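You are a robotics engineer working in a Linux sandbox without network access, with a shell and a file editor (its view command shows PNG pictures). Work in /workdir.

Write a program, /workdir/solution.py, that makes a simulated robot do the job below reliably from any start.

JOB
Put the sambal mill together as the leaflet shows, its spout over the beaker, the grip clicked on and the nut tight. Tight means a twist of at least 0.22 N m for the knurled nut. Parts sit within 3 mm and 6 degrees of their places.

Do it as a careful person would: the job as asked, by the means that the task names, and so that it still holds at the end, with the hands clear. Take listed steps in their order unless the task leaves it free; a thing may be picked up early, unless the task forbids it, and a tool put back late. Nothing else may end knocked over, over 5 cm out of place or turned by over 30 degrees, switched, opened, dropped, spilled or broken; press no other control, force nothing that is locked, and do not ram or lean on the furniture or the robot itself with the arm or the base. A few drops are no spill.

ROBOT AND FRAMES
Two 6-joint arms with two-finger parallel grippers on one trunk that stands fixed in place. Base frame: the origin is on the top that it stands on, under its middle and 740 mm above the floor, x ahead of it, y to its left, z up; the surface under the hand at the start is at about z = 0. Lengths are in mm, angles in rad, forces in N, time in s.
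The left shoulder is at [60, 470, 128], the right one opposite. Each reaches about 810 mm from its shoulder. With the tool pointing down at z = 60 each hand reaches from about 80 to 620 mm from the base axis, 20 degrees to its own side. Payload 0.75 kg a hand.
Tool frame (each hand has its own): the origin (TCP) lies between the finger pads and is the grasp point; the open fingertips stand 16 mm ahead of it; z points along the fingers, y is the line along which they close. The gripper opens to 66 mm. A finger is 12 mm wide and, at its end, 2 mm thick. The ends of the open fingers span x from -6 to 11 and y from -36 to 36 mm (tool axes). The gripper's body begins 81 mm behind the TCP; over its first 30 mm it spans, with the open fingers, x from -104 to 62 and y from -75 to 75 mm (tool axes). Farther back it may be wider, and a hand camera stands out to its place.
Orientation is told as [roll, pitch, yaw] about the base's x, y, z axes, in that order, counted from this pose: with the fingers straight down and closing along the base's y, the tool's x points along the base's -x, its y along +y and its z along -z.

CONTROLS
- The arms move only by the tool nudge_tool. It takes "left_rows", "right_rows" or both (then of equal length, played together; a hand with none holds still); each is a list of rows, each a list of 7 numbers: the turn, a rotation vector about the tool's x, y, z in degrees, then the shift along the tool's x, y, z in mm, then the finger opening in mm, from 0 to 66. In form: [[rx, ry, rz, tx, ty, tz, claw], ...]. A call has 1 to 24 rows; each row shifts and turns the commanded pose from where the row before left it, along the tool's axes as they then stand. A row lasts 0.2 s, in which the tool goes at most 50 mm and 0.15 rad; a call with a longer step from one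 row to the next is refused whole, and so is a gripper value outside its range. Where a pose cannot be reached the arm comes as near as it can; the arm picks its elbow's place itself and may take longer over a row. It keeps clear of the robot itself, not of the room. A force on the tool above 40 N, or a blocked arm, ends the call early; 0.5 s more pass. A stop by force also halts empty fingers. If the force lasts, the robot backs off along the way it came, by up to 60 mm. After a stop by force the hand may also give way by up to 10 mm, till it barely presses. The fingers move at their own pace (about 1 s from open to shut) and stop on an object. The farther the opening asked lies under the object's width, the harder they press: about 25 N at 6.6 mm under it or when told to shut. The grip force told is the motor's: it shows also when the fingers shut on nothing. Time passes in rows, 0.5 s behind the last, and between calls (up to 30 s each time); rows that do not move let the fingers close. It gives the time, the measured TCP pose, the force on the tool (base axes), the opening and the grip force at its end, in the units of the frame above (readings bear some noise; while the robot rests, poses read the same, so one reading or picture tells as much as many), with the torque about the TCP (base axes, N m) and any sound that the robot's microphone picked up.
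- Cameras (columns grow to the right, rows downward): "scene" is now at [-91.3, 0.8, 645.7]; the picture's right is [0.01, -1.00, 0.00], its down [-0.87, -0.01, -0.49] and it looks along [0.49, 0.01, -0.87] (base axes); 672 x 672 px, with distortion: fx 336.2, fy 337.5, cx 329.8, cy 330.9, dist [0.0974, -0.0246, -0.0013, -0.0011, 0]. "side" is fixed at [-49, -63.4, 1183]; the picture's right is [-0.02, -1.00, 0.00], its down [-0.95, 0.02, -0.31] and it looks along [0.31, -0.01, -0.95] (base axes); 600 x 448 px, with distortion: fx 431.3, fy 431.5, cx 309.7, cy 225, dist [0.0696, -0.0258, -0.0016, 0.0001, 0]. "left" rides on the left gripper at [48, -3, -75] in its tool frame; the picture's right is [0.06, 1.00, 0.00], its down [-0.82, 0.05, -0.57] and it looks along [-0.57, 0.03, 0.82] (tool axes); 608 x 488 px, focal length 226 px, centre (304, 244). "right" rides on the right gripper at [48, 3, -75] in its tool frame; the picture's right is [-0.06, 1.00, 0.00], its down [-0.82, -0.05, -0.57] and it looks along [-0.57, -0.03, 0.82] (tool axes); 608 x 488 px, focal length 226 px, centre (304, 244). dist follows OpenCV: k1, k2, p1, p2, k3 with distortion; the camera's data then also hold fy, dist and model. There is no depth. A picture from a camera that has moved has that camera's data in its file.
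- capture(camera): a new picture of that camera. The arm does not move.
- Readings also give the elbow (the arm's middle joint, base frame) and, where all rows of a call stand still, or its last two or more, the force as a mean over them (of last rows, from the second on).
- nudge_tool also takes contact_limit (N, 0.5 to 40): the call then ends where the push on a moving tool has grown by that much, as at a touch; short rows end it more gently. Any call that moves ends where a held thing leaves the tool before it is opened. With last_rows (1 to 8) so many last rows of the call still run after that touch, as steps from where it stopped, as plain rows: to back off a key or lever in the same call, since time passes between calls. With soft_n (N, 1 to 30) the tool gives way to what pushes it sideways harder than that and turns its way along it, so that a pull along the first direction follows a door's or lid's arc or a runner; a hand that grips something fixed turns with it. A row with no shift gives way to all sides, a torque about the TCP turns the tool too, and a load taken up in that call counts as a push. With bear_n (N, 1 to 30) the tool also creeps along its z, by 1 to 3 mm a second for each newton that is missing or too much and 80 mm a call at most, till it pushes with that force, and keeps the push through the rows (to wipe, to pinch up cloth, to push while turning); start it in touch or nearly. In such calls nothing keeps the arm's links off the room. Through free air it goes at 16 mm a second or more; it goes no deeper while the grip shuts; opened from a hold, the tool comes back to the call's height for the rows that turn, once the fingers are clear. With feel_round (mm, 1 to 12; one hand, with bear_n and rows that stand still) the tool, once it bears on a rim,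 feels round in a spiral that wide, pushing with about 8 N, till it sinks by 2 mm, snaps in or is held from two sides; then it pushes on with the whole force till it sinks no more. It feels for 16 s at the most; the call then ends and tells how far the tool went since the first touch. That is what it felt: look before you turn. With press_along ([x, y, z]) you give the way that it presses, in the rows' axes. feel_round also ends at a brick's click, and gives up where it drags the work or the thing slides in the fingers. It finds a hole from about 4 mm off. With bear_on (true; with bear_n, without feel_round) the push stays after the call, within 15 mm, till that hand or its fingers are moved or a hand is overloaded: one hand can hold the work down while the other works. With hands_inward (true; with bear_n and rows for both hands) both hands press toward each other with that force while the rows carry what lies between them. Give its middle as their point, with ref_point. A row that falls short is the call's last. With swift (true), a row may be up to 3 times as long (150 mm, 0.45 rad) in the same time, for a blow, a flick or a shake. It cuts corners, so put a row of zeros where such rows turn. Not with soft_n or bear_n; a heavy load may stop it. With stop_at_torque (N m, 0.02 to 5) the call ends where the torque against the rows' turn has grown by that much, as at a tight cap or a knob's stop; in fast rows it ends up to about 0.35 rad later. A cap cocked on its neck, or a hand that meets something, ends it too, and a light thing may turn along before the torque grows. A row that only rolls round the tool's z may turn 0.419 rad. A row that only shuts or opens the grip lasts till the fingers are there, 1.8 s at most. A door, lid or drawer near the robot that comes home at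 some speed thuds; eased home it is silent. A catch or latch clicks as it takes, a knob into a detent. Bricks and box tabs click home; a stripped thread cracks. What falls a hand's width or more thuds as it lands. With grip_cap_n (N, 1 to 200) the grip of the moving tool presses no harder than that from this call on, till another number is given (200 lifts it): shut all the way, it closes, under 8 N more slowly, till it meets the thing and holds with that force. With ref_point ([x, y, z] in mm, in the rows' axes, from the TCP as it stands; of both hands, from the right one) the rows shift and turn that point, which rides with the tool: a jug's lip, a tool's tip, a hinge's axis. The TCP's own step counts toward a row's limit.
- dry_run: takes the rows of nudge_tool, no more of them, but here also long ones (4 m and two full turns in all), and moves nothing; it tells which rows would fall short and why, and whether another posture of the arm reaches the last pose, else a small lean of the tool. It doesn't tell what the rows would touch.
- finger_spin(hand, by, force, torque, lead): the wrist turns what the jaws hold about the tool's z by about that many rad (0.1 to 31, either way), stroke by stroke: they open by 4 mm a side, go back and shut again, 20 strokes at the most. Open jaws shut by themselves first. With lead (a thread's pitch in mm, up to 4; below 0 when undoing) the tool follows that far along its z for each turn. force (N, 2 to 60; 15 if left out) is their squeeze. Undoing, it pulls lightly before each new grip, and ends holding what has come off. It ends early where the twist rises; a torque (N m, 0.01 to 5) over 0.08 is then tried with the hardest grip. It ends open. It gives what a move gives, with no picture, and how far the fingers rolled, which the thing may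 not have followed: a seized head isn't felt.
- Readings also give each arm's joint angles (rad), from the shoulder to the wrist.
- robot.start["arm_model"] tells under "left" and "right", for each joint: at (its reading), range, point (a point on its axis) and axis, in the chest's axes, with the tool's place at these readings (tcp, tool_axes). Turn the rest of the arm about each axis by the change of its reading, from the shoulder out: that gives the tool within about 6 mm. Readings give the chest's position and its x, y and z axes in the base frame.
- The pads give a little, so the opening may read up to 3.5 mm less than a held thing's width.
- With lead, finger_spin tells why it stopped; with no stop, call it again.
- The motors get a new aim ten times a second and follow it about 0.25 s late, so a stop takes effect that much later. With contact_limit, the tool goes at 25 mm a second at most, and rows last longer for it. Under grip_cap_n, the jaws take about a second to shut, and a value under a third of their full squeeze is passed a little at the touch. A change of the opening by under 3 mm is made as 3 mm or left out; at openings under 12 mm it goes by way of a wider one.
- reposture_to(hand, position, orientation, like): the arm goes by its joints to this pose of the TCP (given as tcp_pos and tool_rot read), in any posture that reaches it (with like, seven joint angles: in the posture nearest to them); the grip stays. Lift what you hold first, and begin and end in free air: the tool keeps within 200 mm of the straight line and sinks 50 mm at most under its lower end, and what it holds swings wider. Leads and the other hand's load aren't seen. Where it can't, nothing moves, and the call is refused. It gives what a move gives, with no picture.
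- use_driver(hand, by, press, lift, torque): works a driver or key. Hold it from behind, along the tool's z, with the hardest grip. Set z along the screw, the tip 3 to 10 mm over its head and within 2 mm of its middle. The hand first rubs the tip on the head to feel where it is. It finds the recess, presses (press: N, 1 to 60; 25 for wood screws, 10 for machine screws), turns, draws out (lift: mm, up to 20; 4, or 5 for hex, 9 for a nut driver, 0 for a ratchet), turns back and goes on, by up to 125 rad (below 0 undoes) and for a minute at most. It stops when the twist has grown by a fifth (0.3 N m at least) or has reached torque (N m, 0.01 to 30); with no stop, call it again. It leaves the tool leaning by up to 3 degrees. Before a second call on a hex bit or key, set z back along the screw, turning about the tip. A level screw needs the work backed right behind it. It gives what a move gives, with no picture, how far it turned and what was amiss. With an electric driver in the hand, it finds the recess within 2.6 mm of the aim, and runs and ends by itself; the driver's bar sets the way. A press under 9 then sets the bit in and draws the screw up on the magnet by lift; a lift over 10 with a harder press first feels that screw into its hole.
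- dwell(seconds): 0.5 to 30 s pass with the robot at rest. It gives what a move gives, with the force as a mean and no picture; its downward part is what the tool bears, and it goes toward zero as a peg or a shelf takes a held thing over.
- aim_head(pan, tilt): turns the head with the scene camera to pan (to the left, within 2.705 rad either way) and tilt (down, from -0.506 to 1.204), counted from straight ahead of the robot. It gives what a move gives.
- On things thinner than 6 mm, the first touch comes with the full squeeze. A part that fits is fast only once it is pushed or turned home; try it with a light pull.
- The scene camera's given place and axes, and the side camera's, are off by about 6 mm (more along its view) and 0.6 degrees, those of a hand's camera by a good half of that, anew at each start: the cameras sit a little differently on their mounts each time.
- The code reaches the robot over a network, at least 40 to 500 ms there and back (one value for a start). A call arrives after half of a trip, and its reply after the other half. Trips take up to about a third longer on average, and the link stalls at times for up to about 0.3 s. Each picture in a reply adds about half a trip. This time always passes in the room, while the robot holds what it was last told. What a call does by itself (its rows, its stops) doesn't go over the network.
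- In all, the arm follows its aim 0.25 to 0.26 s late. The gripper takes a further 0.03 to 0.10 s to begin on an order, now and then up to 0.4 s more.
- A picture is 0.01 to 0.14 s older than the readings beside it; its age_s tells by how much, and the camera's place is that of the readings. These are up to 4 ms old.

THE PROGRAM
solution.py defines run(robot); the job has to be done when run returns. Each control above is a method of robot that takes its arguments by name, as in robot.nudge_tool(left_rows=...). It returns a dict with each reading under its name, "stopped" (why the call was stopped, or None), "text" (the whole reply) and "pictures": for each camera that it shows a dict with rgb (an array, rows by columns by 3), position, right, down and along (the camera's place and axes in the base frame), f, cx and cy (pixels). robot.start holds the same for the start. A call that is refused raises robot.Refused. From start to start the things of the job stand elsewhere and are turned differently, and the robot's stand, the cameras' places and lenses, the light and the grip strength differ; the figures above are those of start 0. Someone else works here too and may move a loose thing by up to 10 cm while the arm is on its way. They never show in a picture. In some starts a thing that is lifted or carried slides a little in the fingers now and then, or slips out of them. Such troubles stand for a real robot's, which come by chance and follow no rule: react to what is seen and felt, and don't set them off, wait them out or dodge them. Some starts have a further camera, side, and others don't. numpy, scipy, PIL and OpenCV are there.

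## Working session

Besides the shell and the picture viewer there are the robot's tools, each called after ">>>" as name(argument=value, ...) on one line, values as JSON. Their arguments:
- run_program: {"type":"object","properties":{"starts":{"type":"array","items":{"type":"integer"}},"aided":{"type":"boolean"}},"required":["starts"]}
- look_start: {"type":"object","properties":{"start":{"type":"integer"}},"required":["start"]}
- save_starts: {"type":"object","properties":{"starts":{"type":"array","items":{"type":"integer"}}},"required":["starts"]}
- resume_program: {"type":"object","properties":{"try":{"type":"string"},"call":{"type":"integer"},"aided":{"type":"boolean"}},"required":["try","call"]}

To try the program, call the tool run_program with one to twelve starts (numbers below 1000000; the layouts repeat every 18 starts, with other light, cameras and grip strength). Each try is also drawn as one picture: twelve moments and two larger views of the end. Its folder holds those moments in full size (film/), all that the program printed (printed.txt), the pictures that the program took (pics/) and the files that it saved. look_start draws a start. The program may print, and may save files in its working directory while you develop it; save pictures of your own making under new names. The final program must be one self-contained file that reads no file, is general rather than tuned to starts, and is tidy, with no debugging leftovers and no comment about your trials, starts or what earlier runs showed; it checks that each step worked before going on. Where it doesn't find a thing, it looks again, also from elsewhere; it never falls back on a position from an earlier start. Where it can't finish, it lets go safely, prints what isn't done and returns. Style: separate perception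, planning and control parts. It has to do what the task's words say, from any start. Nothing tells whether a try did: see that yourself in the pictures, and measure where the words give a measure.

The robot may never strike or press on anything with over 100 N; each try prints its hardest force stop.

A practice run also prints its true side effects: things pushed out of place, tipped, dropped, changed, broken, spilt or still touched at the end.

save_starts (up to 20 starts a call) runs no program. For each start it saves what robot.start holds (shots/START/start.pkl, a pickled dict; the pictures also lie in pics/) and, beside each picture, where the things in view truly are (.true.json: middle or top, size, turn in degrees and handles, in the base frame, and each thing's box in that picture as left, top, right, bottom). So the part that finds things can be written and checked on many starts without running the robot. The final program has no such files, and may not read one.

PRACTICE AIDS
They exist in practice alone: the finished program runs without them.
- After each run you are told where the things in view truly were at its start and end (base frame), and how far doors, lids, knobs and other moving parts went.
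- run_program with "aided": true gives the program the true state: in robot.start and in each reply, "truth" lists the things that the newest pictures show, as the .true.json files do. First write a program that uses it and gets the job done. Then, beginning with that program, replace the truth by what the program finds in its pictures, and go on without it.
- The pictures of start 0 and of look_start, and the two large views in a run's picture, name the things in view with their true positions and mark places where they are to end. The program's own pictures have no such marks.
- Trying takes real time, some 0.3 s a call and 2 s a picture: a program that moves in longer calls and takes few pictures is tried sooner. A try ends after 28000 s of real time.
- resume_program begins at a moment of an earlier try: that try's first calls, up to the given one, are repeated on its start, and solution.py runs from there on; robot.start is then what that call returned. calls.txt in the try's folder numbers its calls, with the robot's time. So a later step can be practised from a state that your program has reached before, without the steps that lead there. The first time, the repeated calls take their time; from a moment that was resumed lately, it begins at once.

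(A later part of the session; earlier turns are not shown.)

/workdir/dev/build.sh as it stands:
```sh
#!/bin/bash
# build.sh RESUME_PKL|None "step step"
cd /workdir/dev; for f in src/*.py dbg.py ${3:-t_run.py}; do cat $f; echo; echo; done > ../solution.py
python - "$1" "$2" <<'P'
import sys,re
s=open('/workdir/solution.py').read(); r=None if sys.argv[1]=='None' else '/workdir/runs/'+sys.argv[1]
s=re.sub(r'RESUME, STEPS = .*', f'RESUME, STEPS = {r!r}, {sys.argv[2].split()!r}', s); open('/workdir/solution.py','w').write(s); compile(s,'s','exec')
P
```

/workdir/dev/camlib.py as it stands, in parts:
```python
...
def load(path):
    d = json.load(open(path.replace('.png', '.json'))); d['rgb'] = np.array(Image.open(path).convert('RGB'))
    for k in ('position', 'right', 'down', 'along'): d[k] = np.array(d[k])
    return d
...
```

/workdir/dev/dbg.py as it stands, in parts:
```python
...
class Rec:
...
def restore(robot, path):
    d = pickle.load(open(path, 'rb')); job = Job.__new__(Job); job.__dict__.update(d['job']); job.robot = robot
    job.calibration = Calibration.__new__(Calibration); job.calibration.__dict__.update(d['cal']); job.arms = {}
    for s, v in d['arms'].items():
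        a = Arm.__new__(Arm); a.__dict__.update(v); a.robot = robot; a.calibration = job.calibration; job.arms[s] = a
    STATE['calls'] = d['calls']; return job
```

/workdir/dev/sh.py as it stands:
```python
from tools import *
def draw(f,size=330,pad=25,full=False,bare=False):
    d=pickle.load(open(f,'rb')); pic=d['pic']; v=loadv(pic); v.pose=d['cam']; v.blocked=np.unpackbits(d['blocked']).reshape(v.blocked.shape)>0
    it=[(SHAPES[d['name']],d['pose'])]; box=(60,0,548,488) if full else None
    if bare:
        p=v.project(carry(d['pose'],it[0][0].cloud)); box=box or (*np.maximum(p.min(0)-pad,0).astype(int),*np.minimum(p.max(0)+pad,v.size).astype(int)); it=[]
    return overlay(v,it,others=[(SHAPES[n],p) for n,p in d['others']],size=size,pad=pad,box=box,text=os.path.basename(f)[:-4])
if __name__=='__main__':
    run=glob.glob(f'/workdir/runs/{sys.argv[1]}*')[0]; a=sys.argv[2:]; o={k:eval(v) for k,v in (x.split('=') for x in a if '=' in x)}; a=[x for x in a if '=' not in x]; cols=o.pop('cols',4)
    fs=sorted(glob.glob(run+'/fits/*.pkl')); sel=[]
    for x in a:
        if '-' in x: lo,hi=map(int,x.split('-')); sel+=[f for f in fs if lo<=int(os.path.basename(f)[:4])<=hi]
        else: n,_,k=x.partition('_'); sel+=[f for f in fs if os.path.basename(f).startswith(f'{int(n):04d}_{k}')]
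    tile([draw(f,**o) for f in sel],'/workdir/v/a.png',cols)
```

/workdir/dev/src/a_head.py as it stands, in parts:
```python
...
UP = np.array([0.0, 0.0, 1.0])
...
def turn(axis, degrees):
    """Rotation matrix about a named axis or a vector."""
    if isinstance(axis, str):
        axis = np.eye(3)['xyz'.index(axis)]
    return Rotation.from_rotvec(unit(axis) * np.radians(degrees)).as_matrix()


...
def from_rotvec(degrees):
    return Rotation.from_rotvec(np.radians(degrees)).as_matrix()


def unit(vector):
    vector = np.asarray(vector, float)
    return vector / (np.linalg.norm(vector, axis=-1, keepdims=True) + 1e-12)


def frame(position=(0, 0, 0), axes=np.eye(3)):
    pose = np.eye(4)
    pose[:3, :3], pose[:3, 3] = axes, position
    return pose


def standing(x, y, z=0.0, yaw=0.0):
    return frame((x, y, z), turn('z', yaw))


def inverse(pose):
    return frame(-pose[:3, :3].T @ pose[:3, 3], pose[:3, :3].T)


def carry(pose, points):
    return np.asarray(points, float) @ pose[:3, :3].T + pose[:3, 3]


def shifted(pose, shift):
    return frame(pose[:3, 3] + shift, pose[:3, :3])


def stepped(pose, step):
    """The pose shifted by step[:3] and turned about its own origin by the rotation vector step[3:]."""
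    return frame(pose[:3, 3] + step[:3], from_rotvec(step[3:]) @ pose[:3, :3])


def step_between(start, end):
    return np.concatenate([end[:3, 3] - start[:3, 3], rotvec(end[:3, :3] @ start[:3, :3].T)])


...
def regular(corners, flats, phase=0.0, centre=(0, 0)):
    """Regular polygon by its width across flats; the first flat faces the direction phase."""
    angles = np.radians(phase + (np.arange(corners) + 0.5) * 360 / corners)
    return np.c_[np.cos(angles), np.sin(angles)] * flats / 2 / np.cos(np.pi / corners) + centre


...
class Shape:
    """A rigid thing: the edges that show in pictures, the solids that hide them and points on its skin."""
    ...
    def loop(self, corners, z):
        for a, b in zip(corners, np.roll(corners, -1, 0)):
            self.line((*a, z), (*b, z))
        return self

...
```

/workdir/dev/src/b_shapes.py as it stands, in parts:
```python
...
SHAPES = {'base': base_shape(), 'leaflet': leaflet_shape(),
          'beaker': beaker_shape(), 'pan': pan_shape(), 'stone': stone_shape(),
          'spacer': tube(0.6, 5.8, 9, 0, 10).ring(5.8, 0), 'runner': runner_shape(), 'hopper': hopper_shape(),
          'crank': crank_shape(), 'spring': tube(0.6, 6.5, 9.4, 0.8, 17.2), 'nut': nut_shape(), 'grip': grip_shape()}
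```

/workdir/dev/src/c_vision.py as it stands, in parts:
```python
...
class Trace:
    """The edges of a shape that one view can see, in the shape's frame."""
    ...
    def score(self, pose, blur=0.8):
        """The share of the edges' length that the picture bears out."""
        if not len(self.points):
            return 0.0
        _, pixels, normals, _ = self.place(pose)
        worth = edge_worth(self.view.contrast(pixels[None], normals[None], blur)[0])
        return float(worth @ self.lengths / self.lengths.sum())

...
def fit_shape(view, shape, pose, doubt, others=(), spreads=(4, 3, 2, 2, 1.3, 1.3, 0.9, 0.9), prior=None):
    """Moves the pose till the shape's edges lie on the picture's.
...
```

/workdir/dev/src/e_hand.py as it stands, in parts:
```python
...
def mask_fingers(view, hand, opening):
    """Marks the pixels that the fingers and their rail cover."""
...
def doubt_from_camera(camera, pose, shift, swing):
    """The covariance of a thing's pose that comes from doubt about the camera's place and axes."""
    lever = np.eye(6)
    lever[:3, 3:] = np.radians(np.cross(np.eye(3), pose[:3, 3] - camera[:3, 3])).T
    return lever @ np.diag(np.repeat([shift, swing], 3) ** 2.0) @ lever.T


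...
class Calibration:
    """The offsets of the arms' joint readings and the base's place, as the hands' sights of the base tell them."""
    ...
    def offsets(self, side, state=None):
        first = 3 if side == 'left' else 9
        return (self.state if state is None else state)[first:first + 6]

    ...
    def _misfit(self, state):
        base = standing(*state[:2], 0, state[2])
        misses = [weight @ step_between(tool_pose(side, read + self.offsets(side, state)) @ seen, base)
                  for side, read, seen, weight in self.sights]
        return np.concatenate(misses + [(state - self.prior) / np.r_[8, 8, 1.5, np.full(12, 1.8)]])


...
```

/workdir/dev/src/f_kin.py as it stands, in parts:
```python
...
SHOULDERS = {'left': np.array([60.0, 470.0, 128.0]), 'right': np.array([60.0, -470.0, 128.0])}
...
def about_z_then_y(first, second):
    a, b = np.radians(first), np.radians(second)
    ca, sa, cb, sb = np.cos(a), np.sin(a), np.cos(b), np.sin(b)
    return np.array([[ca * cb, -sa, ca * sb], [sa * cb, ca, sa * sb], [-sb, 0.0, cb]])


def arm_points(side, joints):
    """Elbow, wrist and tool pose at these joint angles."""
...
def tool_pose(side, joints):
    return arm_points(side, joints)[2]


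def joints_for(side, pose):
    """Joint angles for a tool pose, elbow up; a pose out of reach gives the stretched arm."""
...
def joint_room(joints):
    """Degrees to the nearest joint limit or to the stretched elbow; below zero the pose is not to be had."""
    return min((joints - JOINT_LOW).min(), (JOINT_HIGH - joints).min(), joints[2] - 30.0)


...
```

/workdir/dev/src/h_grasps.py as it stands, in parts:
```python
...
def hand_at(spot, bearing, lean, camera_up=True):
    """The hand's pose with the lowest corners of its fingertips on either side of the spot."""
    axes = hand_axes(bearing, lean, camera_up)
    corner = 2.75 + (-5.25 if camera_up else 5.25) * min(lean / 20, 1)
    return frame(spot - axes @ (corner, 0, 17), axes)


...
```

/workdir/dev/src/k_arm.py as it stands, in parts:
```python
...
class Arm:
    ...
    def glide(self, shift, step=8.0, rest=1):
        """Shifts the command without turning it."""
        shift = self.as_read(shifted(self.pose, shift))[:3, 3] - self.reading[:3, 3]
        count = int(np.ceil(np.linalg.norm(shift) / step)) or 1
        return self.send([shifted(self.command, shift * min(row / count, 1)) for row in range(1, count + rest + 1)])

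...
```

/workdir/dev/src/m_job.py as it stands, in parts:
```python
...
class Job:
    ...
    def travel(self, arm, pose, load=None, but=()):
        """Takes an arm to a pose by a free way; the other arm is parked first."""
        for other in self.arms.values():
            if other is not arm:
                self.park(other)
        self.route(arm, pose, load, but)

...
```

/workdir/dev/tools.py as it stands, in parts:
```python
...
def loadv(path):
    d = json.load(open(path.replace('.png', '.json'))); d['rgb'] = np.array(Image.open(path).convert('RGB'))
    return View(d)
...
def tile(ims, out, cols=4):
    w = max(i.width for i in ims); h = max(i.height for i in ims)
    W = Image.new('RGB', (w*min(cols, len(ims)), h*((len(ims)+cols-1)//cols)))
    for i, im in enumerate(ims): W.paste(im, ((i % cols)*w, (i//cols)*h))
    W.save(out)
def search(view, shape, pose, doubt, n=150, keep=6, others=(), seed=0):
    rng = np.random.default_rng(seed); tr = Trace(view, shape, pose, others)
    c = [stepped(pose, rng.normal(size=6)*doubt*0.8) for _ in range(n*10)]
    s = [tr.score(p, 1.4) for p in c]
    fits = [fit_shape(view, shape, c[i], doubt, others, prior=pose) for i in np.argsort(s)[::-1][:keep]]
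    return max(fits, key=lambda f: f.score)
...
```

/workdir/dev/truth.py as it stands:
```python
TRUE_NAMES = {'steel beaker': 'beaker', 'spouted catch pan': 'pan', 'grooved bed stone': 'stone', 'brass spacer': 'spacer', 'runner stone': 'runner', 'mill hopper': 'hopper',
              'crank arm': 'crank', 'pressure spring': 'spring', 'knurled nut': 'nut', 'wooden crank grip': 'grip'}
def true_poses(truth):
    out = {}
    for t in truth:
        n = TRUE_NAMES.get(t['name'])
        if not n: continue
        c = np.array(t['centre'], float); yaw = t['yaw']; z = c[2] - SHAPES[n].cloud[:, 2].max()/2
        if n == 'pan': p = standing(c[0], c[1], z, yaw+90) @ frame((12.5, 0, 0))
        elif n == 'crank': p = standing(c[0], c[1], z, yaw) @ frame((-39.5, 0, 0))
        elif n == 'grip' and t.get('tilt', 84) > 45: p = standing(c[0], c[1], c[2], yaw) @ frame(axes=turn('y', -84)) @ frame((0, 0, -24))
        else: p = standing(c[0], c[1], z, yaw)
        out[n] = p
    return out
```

View /workdir/v/a.png

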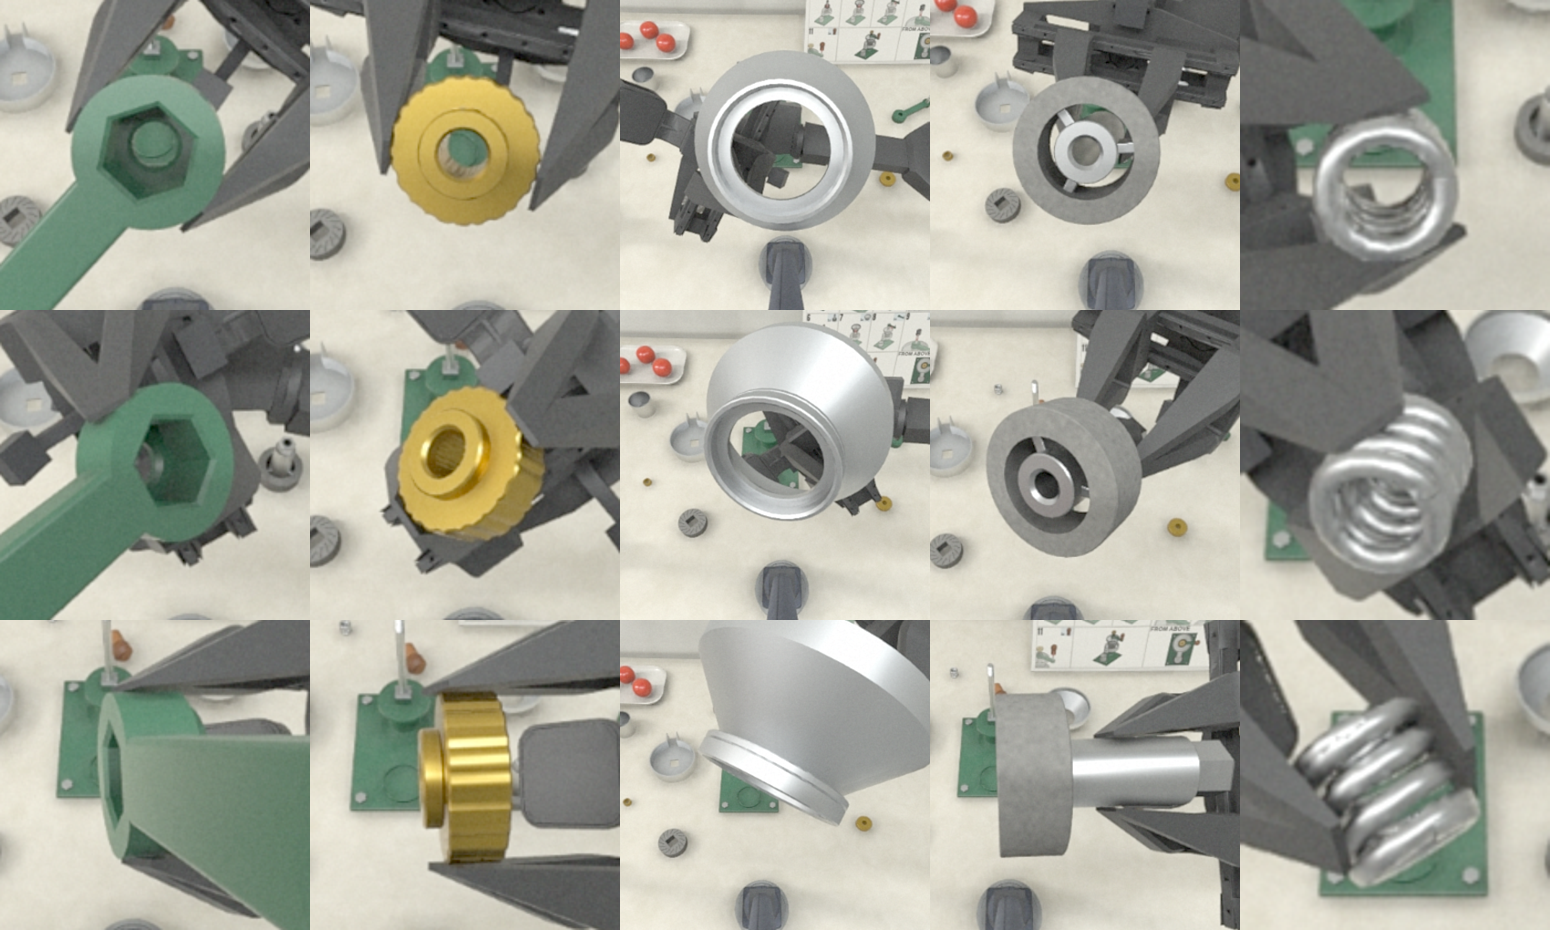

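```bash
cd /workdir/dev; cat > k2.py <<'EOF'
from tools import *
D=pickle.load(open('../runs/018_start0/data.pkl','rb'))
def grav(side,q):
    e,w,p=arm_points(side,q); ax=turn('z',q[0])@[0,1,0]; s=SHOULDERS[side]; g=np.array([0,0,-9.8e-3]); c=(w+p[:3,3])/2
    m=[((s+e)/2,.8),((e+w)/2,.8),(c,.8)]; fa=unit(w-e); a4=about_z_then_y(q[0],q[1]+q[2])@about_z_then_y(q[3],0)@[0,1,0]
    t=lambda o,a,ms: sum(np.cross(x-o,g*k)@a for x,k in ms)
    return np.array([0,t(s,ax,m),t(e,ax,m[1:]),t(e,fa,m[2:]),t(w,a4,m[2:]),0])
obs=[]
for d in D:
    if d['base'] is None: continue
    v=loadv(d['pic']); v.pose=d['cam']; mask_fingers(v,d['hand'],d['width'])
    f=fit_shape(v,SHAPES['base'],d['base'],doubt_from_camera(v.pose,d['base'],8,3),spreads=(2,1.3,1,1,.9,.9))
    obs.append(dict(d,seen=inverse(f.pose)@v.pose,g=grav(d['side'],d['read']),lag=d['aim']-d['read'],score=f.score))
print(len(obs),len(D),np.round([o['score'] for o in obs],2).min())
def solve(use,show=False):
    pri=np.r_[10,10,2,np.tile(np.r_[np.full(6,2.),np.full(6,.3 if 'g' in use else 1e-4),np.full(6,1 if 'b' in use else 1e-4),np.repeat([3,.5],3) if 'm' in use else np.full(6,1e-4),np.repeat([3,.5],3) if 's' in use else np.full(6,1e-4)],2)]
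    def res(x,raw=False):
        x=x*pri; B=standing(342+x[0],30+x[1],0,x[2]); out=[]
        for o in obs:
            p=x[3:33] if o['side']=='left' else x[33:]; lag=o['lag']-np.array([0,.14,-.45,0,.15,0])
            T=tool_pose(o['side'],o['read']+p[:6]+p[6:12]*o['g']+p[12:18]*lag)@stepped(o['mount'],p[18:24])
            T=frame(SHOULDERS[o['side']]+p[24:27],from_rotvec(p[27:30]))@shifted(T,-SHOULDERS[o['side']])
            out.append(step_between(T,B@o['seen']))
        out=np.array(out)
        return out if raw else np.r_[(out/np.repeat([.6,.12],3)).ravel(),x/pri]
    r=least_squares(res,np.zeros(63),max_nfev=5); E=res(r.x,True); x=r.x*pri
    print(use,'rms',E.std(0),'base',x[:3])
    if show:
        print(x[3:33].reshape(5,6)); print(x[33:].reshape(5,6))
        for o,e in zip(obs,E):
            if o['tag']=='near' and o['side']=='right': print(e,o['lag'])
for u in ('','m','g','b','s','mg'): solve(u)
solve('mgb',True)
EOF
python k2.py; python - <<'EOF'
from tools import *
R='/workdir/runs/018_start0/'
v=loadv(R+'pics/166_scene.png'); P=pickle.load(open(R+'show_crank_8.pkl','rb'))
f=search(v,SHAPES['crank'],P,np.array([7,7,7,2,2,2.]),n=400); print(f.score)
best=[]
for af in np.arange(19,24,.25):
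  for ph in range(0,60,2):
    sh=Shape(.7).loop(regular(6,af,ph),0); best.append((round(Trace(v,sh,f.pose).score(f.pose),2),af,ph))
print(sorted(best)[::-1][:8])
EOF
```

```text
50 50 0.63
 rms [1.17 1.12 0.84 0.13 0.19 0.09] base [-5.06  0.5  -0.03]
m rms [0.94 0.81 0.83 0.13 0.15 0.07] base [-5.26  0.72  0.01]
g rms [1.18 1.06 0.73 0.11 0.16 0.09] base [-5.01  1.09 -0.05]
b rms [1.08 1.1  0.82 0.13 0.18 0.08] base [-5.21  0.91 -0.02]
s rms [0.98 1.   0.43 0.12 0.15 0.07] base [-3.68 -0.59 -0.08]
mg rms [0.93 0.74 0.73 0.1  0.15 0.06] base [-5.28  1.28 -0.03]
mgb rms [0.93 0.71 0.72 0.1  0.14 0.06] base [-5.4   1.57 -0.02]
[[-0.03 -0.87  0.18  0.02  0.72  0.06]
 [-0.    0.08  0.06  0.16  0.    0.  ]
 [-0.18 -0.07 -0.1  -0.12 -0.22 -0.11]
 [ 0.77  0.54 -1.98  0.09  0.14 -0.01]
 [ 0.    0.   -0.   -0.    0.   -0.  ]]
[[-0.5  -0.16 -1.12  1.21  1.56  2.6 ]
 [-0.    0.04  0.31 -0.12 -0.1   0.  ]
 [-0.02  0.04  0.09 -0.13  0.02 -0.  ]
 [ 1.23 -0.53 -1.37 -0.04  0.23  0.18]
 [-0.   -0.   -0.    0.    0.    0.  ]]
[-1.1  -0.01  0.39  0.01 -0.21 -0.03] [ 0.11 -0.01 -0.14  0.16 -0.26  0.08]
[ 1.39 -0.13 -0.74  0.03  0.27  0.03] [-0.27  0.54 -1.08  0.32  0.21 -0.19]
[ 0.2  -0.33 -0.31  0.07 -0.    0.04] [ 0.28 -1.15  0.03  0.18 -0.18  0.34]
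[ 0.15  0.3  -0.03 -0.04 -0.   -0.01] [ 0.33 -0.96 -0.22  0.13 -0.04  0.48]
[-0.8   0.53  0.36 -0.11 -0.07  0.02] [-0.24  0.53 -0.94  0.42  0.1  -0.19]
[-0.48  0.09 -0.17 -0.08 -0.09 -0.05] [ 0.27  0.62 -1.26  0.14  0.26  0.47]
[-1.01  0.26  0.25  0.02 -0.18  0.  ] [-0.26 -1.16  0.01  0.4  -0.2  -0.15]
[ 0.48 -0.82 -0.47  0.18  0.06  0.03] [-0.33 -0.95 -0.16  0.35 -0.06 -0.25]
[-0.98  0.17  0.33 -0.02 -0.18  0.  ] [ 0.39  0.41 -0.81  0.14  0.05  0.43]
[ 0.81 -0.2  -0.41  0.01  0.13 -0.  ] [ 0.39  0.52 -1.02  0.1   0.13  0.54]
[-0.87  0.47  0.46  0.02 -0.14  0.02] [ 0.39 -1.12 -0.03  0.35 -0.17 -0.15]
0.8193450362338985
[(0.81, np.float64(19.0), 0), (0.8, np.float64(19.0), 2), (0.79, np.float64(19.25), 0), (0.78, np.float64(19.25), 2), (0.78, np.float64(19.0), 58), (0.77, np.float64(19.25), 58), (0.77, np.float64(19.0), 4), (0.76, np.float64(19.5), 0)]
```

```bash
cd /workdir/dev; python sh.py 014 5-19 size=330 cols=3; python - <<'EOF'
from tools import *
import pickle
d=pickle.load(open('../runs/014_start0/ck_bearings.pkl','rb')); C=Calibration.__new__(Calibration); C.__dict__.update(d['cal'])
print(C._misfit(C.state)[:36].reshape(6,6))
for side,read,seen,w in C.sights:
    off={'left':[-0.03,-0.87,0.18,0.02,0.72,0.06],'right':[-0.5,-0.16,-1.12,1.21,1.56,2.6]}[side]
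    print(side,read.round(),step_between(tool_pose(side,read+C.offsets(side))@seen,C.base),step_between(tool_pose(side,read+off)@seen,standing(336.6,31.5)))
EOF
```

```text
[[ 0.79  0.72  0.66 -0.03  1.14 -0.35]
 [-0.19 -0.57  0.36  0.28 -0.29 -0.17]
 [-0.58 -0.27 -0.54 -0.54 -0.04  1.02]
 [-1.71 -1.16 -0.47 -0.16 -4.2  -0.31]
 [-0.74  2.46 -0.57  0.95 -2.36  0.36]
 [ 4.38  0.05 -1.12  0.96  2.06 -0.34]]
left [-46.   8.  70. -12.  92.  53.] [-0.8   0.9   0.73 -0.    0.34 -0.12] [-2.    5.19 -4.44  0.57  0.75 -0.24]
left [-76. -13. 105.  31.  52. 134.] [ 0.23 -0.42  0.58  0.06 -0.1  -0.06] [-1.15  2.04 -2.22  0.5   0.03  0.  ]
left [ -42.  -12.  104.  -33.   53. -131.] [-0.27 -0.83 -0.49 -0.16 -0.03  0.36] [-2.41  2.21 -4.1   0.28  0.52  0.  ]
right [ 51.  19.  55.  11.  96. -47.] [ 2.51 -2.38  0.2   0.04 -1.37 -0.11] [ -5.05 -10.46  -6.39  -0.99  -1.58  -0.88]
right [ 49.  -3.  95.  28.  51. 137.] [ 1.97  4.95  0.38  0.57 -0.78  0.13] [ -6.91  -5.1  -10.15  -0.6   -1.09  -0.61]
right [  78.   -2.   94.  -32.   54. -134.] [ 3.62  1.36 -2.55  0.13  0.67 -0.12] [-1.15 -7.62 -8.78 -0.96 -0.09 -0.3 ]
```

View /workdir/v/a.png

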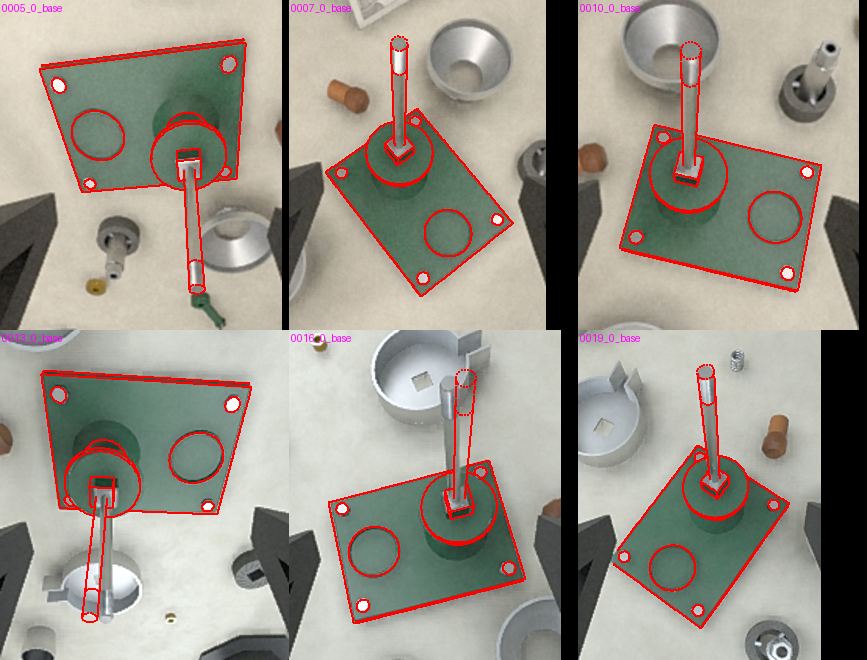

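```bash
cd /workdir/dev
cat > t_ctl.py <<'EOF'
def approach(arm, point, target, var, log):
    edges = arm.__dict__.setdefault('edges', {1: 0.2, -1: -0.2})
    for n in range(22):
        miss = target - carry(arm.pose, point); h = -miss[2]
        out = unit((target - SHOULDERS[arm.side]) * (1, 1, 0)); across = np.cross(UP, out); R = np.linalg.norm((target - SHOULDERS[arm.side])[:2]) * np.pi / 180
        q = joints_for(arm.side, arm.reading); lag = joints_for(arm.side, arm.command) - q
        log.append(np.r_[miss @ out, miss @ across, h, lag, q])
        if h < 0.7: break
        s = np.clip(h / 3, 2, 8); dr = np.clip(0.9 * miss @ out, -0.45 * s, 0.45 * s); t = miss @ across; g = np.sign(t)
        if var == 0: dt = 0.8 * t
        elif var == 1: dt = (0.6 * t + g * max(0, 0.15 - g * lag[0]) * R) if abs(t) > 0.4 else 0
        else: dt = (g * max(0.3, (0.27 - g * lag[0]) * R + 0.5 * (abs(t) - 0.5))) if abs(t) > 0.4 else -0.5 * lag[0] * R
        arm.glide(out * dr + across * dt - UP * s, 4.0, rest=1)
def run(robot):
    robot = Rec(robot); job = restore(robot, '/workdir/runs/014_start0/ck_bearings.pkl'); rng = np.random.default_rng(1); logs = []
    tips = np.array([0, 0, 17.])
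    for arm in list(job.arms.values())[::-1]:
        for k in range(12):
            tg = np.r_[341 + rng.uniform(-50, 20), 30 + rng.uniform(-30, 30), 250]
            c = [hand_at(tg, b, rng.choice((28, 43))) for b in range(0, 360, 15)]; c = [p for p in c if joint_room(joints_for(arm.side, shifted(p, UP * 30))) > 10]; P = c[rng.integers(len(c))]
            job.travel(arm, shifted(P, np.r_[rng.normal(size=2) * 15, 28])); tg = carry(P, tips)
            arm.glide((tg - carry(arm.pose, tips)) * (1, 1, 0))
            log = []; approach(arm, tips, tg, k % 3, log); logs.append((arm.side, k % 3, np.array(log)))
    pickle.dump(logs, open('ctl.pkl', 'wb'))
EOF
./build.sh None "" t_ctl.py
```

```text
(no output)
```

>>> resume_program(try="014_start0", call=19)

```text
start 0: the program ran to its end; ended at 456 s after 216 calls; force stops 0; side effects: none; picture: runs/019_start0/film.png
truly, at the start (base frame, mm): steel beaker middle [452.0, 362.0, 23.0], turned 81.0 degrees; spouted catch pan middle [360.0, 222.0, 14.0], turned 98.0 degrees; grooved bed stone middle [136.0, 192.0, 11.0], turned 44.0 degrees; brass spacer middle [237.0, 312.0, 5.0], turned 137.0 degrees; runner stone middle [242.0, -116.0, 40.0], turned -6.0 degrees; mill hopper middle [394.0, -116.0, 23.0], turned 91.0 degrees; crank arm middle [367.0, -318.0, 18.0], turned -66.0 degrees; pressure spring middle [522.0, 126.0, 9.0], turned -74.0 degrees; knurled nut middle [182.0, -227.0, 8.0], turned -113.0 degrees; wooden crank grip middle [456.0, 21.0, 14.0], turned 23.0 degrees; leaflet middle [625.0, -262.0, 133.0], turned -91.0 degrees
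truly, at the end (base frame, mm): steel beaker middle [452.0, 362.0, 23.0], turned 81.0 degrees; spouted catch pan middle [360.0, 222.0, 14.0], turned 98.0 degrees; grooved bed stone middle [136.0, 192.0, 11.0], turned 44.0 degrees; brass spacer middle [237.0, 312.0, 5.0], turned 137.0 degrees; runner stone middle [242.0, -116.0, 40.0], turned -6.0 degrees; mill hopper middle [394.0, -116.0, 23.0], turned 91.0 degrees; crank arm middle [367.0, -318.0, 18.0], turned -66.0 degrees; pressure spring middle [522.0, 126.0, 9.0], turned -74.0 degrees; knurled nut middle [182.0, -227.0, 8.0], turned -113.0 degrees; wooden crank grip middle [456.0, 21.0, 14.0], turned 23.0 degrees; leaflet middle [625.0, -262.0, 133.0], turned -91.0 degrees
```

```bash
cd /workdir/dev; python - <<'EOF'
import pickle,numpy as np
np.set_printoptions(suppress=True,precision=1,linewidth=200)
L=pickle.load(open('../runs/019_start0/ctl.pkl','rb'))
for v in range(3):
    print('var',v)
    for s,k,l in L:
        if k==v: print(s[0],'r',l[:,0],'t',l[:,1])
np.set_printoptions(precision=2)
for s,k,l in L[1:3]: print(np.c_[l[:,:9],np.diff(l[:,9:],axis=0,prepend=l[:1,9:])])
EOF
```

```text
var 0
r r [-3.5 -0.7  0.2 -0.1  0.4 -0.2  0.4] t [ 0.2  0.6 -0.1 -0.7 -0.3 -0.6 -0.8]
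r r [ 3.5 -0.3 -0.9 -0.9 -0.7 -0.4] t [-5.2 -2.8 -0.5 -0.1  0.1  0. ]
r r [-2.3 -0.4  0.6  0.4 -0.1 -0.1  0.1 -0.3] t [-1.7 -1.2 -0.4 -0.4  0.2  0.5  0.7  0.9]
r r [-1.7  1.   0.2 -0.1  0.1 -0.2  0.2] t [ 1.7  1.8  0.4  0.1 -0.2 -0.1 -0.4]
l r [-2.1 -0.2 -0.4 -0.1  0.4  0.2  0.7  0.4  0.2  0.1] t [ 0.1  0.1 -0.2 -0.9 -1.1 -1.4 -1.5 -1.6 -0.6 -0.4]
l r [-2.3  0.5 -0.1  0.4 -0.2  0.9  0.3 -0.2 -0.2] t [-1.9  0.4  0.4  0.5  0.3 -0.7 -0.4 -0.4 -0.1]
l r [ 3.2 -0.2 -1.4 -1.9 -1.6] t [-1.1  0.2  0.2  0.4  0.4]
l r [ 3.4 -1.7 -2.  -0.7 -0.1  0.1 -0.4  0.5] t [-1.8 -1.2 -0.1 -0.2 -0.2 -0.2 -0.2  0.5]
var 1
r r [-2.6  0.2  0.5  0.5  0.3  0.3 -0.7 -0.6] t [-0.3 -0.2 -0.2 -0.4 -0.3 -0.2 -0.6 -0.7]
r r [-3.2 -0.1  0.1 -0.   0.   0.7 -0.3  0.3] t [-0.1 -0.4 -0.4 -0.2 -0.3  0.2  0.1  0.7]
r r [ 0.1 -2.7 -2.4 -1.2  0.3 -0.1  0. ] t [-1.5 -1.9 -0.9 -0.7  0.2  0.3  0.3]
r r [ 1.8 -1.2 -2.7 -1.2 -1.1  0.8  0.6] t [0.9 1.1 1.1 0.8 0.8 0.3 0.4]
l r [-3.6 -1.2  0.   0.8  0.2  0.1 -0.4  0.3] t [ 3.9  2.5  1.4  0.2  0.5  0.2  0.2 -0.3]
l r [-3.6  0.   0.3  0.  -0.1  0.4  0.5  0.3  0.5] t [-1.  -0.7  0.2  0.2 -0.1  0.6 -0.2 -0.7 -1.2]
l r [-1.4  0.1  0.3 -0.3  0.4  0.3 -0.   0.1] t [ 4.4  2.4  0.8  0.2 -0.2 -0.2 -0.  -0.1]
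l r [ 1.1 -1.6 -1.7 -0.1 -0.4 -0.1  0.4] t [ 1.   1.4  1.2  0.8 -0.  -0.1 -0.5]
var 2
r r [-2.9 -0.2  0.9  0.2  0.2 -0.1  0. ] t [-2.1 -1.5 -1.2 -1.  -0.3 -0.1  0.2]
r r [ 1.  -0.6 -0.2 -0.9 -0.5 -0.2 -0.5 -0. ] t [-1.  -0.1  0.7  1.4  1.7  1.7  1.2  0.9]
r r [-0.  -2.3 -2.4 -1.6 -0.8] t [0.8 1.2 1.  0.9 0.5]
r r [ 3.3  0.1 -1.8 -1.7 -1.  -1. ] t [ 3.4 -0.5 -1.3 -1.4 -1.1 -1.1]
l r [ 1.7 -0.5 -0.5 -0.6 -0.8  0.3] t [-1.4 -2.3 -1.9 -1.8 -1.5 -0.8]
l r [ 1.4 -1.8 -3.  -2.  -1.4  0. ] t [ 1.9  0.7 -0.9 -0.5 -0.5  0.2]
l r [ 3.2 -0.2 -1.7 -0.8 -0.6 -0.7 -0.4] t [ 4.7  1.1 -0.4 -0.6 -0.6 -0.5 -0.3]
l r [-1.4 -0.2 -0.   0.2  0.3  0.3 -0.2  0.2] t [-2.5 -1.5 -1.6 -0.4 -0.3  0.   0.2  0.3]
[[-2.56 -0.27 20.51  0.09 -1.38  0.67  0.36 -0.36  0.22  0.    0.    0.    0.    0.    0.  ]
 [ 0.25 -0.19 14.41  0.13 -1.52  1.1   0.26 -0.85  0.32 -0.01 -0.96  2.64  0.01 -1.43  0.28]
 [ 0.54 -0.2   9.08  0.06 -1.35  0.69  0.43 -0.62  0.17  0.07 -0.42  1.72 -0.22 -1.29  0.34]
 [ 0.48 -0.38  6.46  0.11 -1.17  0.48  0.26 -0.47  0.24 -0.05 -0.23  0.89  0.14 -0.76  0.04]
 [ 0.28 -0.32  4.36  0.04 -1.22  0.59  0.44 -0.65  0.15  0.06  0.04  0.33 -0.2  -0.24  0.17]
 [ 0.33 -0.18  2.25  0.06 -1.14  0.45  0.44 -0.58  0.15 -0.02 -0.12  0.6  -0.02 -0.47  0.08]
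 [-0.66 -0.57  1.47  0.04 -1.2   0.72  0.37 -0.6   0.18  0.01  0.03  0.16  0.04 -0.39  0.04]
 [-0.57 -0.66 -1.84 -0.23 -1.4   0.81  0.48 -0.64  0.09  0.   -0.08  0.73 -0.   -0.54 -0.09]]
[[-2.86 -2.11 25.68 -0.18 -1.01  0.52  0.3  -0.17 -0.32  0.    0.    0.    0.    0.    0.  ]
 [-0.22 -1.5  14.29 -0.32 -1.34  0.64  0.5  -0.5  -0.49 -0.13 -0.55  2.8   0.42 -1.35 -1.15]
 [ 0.91 -1.15  9.3  -0.27 -1.07  0.11  0.33 -0.21 -0.28 -0.09 -0.47  1.75  0.45 -1.17 -0.8 ]
 [ 0.17 -0.99  9.05 -0.25 -0.97  0.39  0.26 -0.35 -0.28 -0.04  0.01  0.15  0.21 -0.33 -0.31]
 [ 0.15 -0.32  5.94 -0.25 -1.01  0.5   0.37 -0.49 -0.35 -0.06  0.01  0.52  0.07 -0.37 -0.3 ]
 [-0.09 -0.11  3.05 -0.07 -1.07  0.41  0.26 -0.43 -0.2  -0.01 -0.01  0.57  0.13 -0.5  -0.22]
 [ 0.    0.17 -0.57 -0.02 -1.12  0.25  0.28 -0.34 -0.2  -0.01 -0.02  0.67  0.07 -0.48 -0.19]]
```

```bash
cd /workdir; ls dev dev/src; wc -l dev/src/*; cat dev/build.sh
```

```text
dev:
build.sh
camlib.py
dbg.py
f1.py
f2.py
fr.py
fr2.py
g1.py
j2.py
j3.py
joint.py
k1.py
k2.py
lay0.pkl
lay1.pkl
lay10.pkl
lay11.pkl
lay12.pkl
lay13.pkl
lay14.pkl
lay15.pkl
lay16.pkl
lay17.pkl
lay2.pkl
lay3.pkl
lay4.pkl
lay5.pkl
lay6.pkl
lay7.pkl
lay8.pkl
lay9.pkl
lib0.py
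m1.py
mklay.py
p1.py
p2.py
pl1.py
pl2.py
rec.py
s1.py
sh.py
sheet.py
src
t_ctl.py
t_data.py
t_feel.py
t_fine.py
t_fing.py
t_run.py
t_sv.py
tools.py
truth.py

dev/src:
a_head.py
b_shapes.py
c_vision.py
d_survey.py
e_hand.py
f_kin.py
g_clear.py
h_grasps.py
k_arm.py
m_job.py
  252 dev/src/a_head.py
  116 dev/src/b_shapes.py
  189 dev/src/c_vision.py
  141 dev/src/d_survey.py
   94 dev/src/e_hand.py
   53 dev/src/f_kin.py
   94 dev/src/g_clear.py
  151 dev/src/h_grasps.py
  103 dev/src/k_arm.py
  286 dev/src/m_job.py
 1479 total
#!/bin/bash
# build.sh RESUME_PKL|None "step step"
cd /workdir/dev; for f in src/*.py dbg.py ${3:-t_run.py}; do cat $f; echo; echo; done > ../solution.py
python - "$1" "$2" <<'P'
import sys,re
s=open('/workdir/solution.py').read(); r=None if sys.argv[1]=='None' else '/workdir/runs/'+sys.argv[1]
s=re.sub(r'RESUME, STEPS = .*', f'RESUME, STEPS = {r!r}, {sys.argv[2].split()!r}', s); open('/workdir/solution.py','w').write(s); compile(s,'s','exec')
P
```

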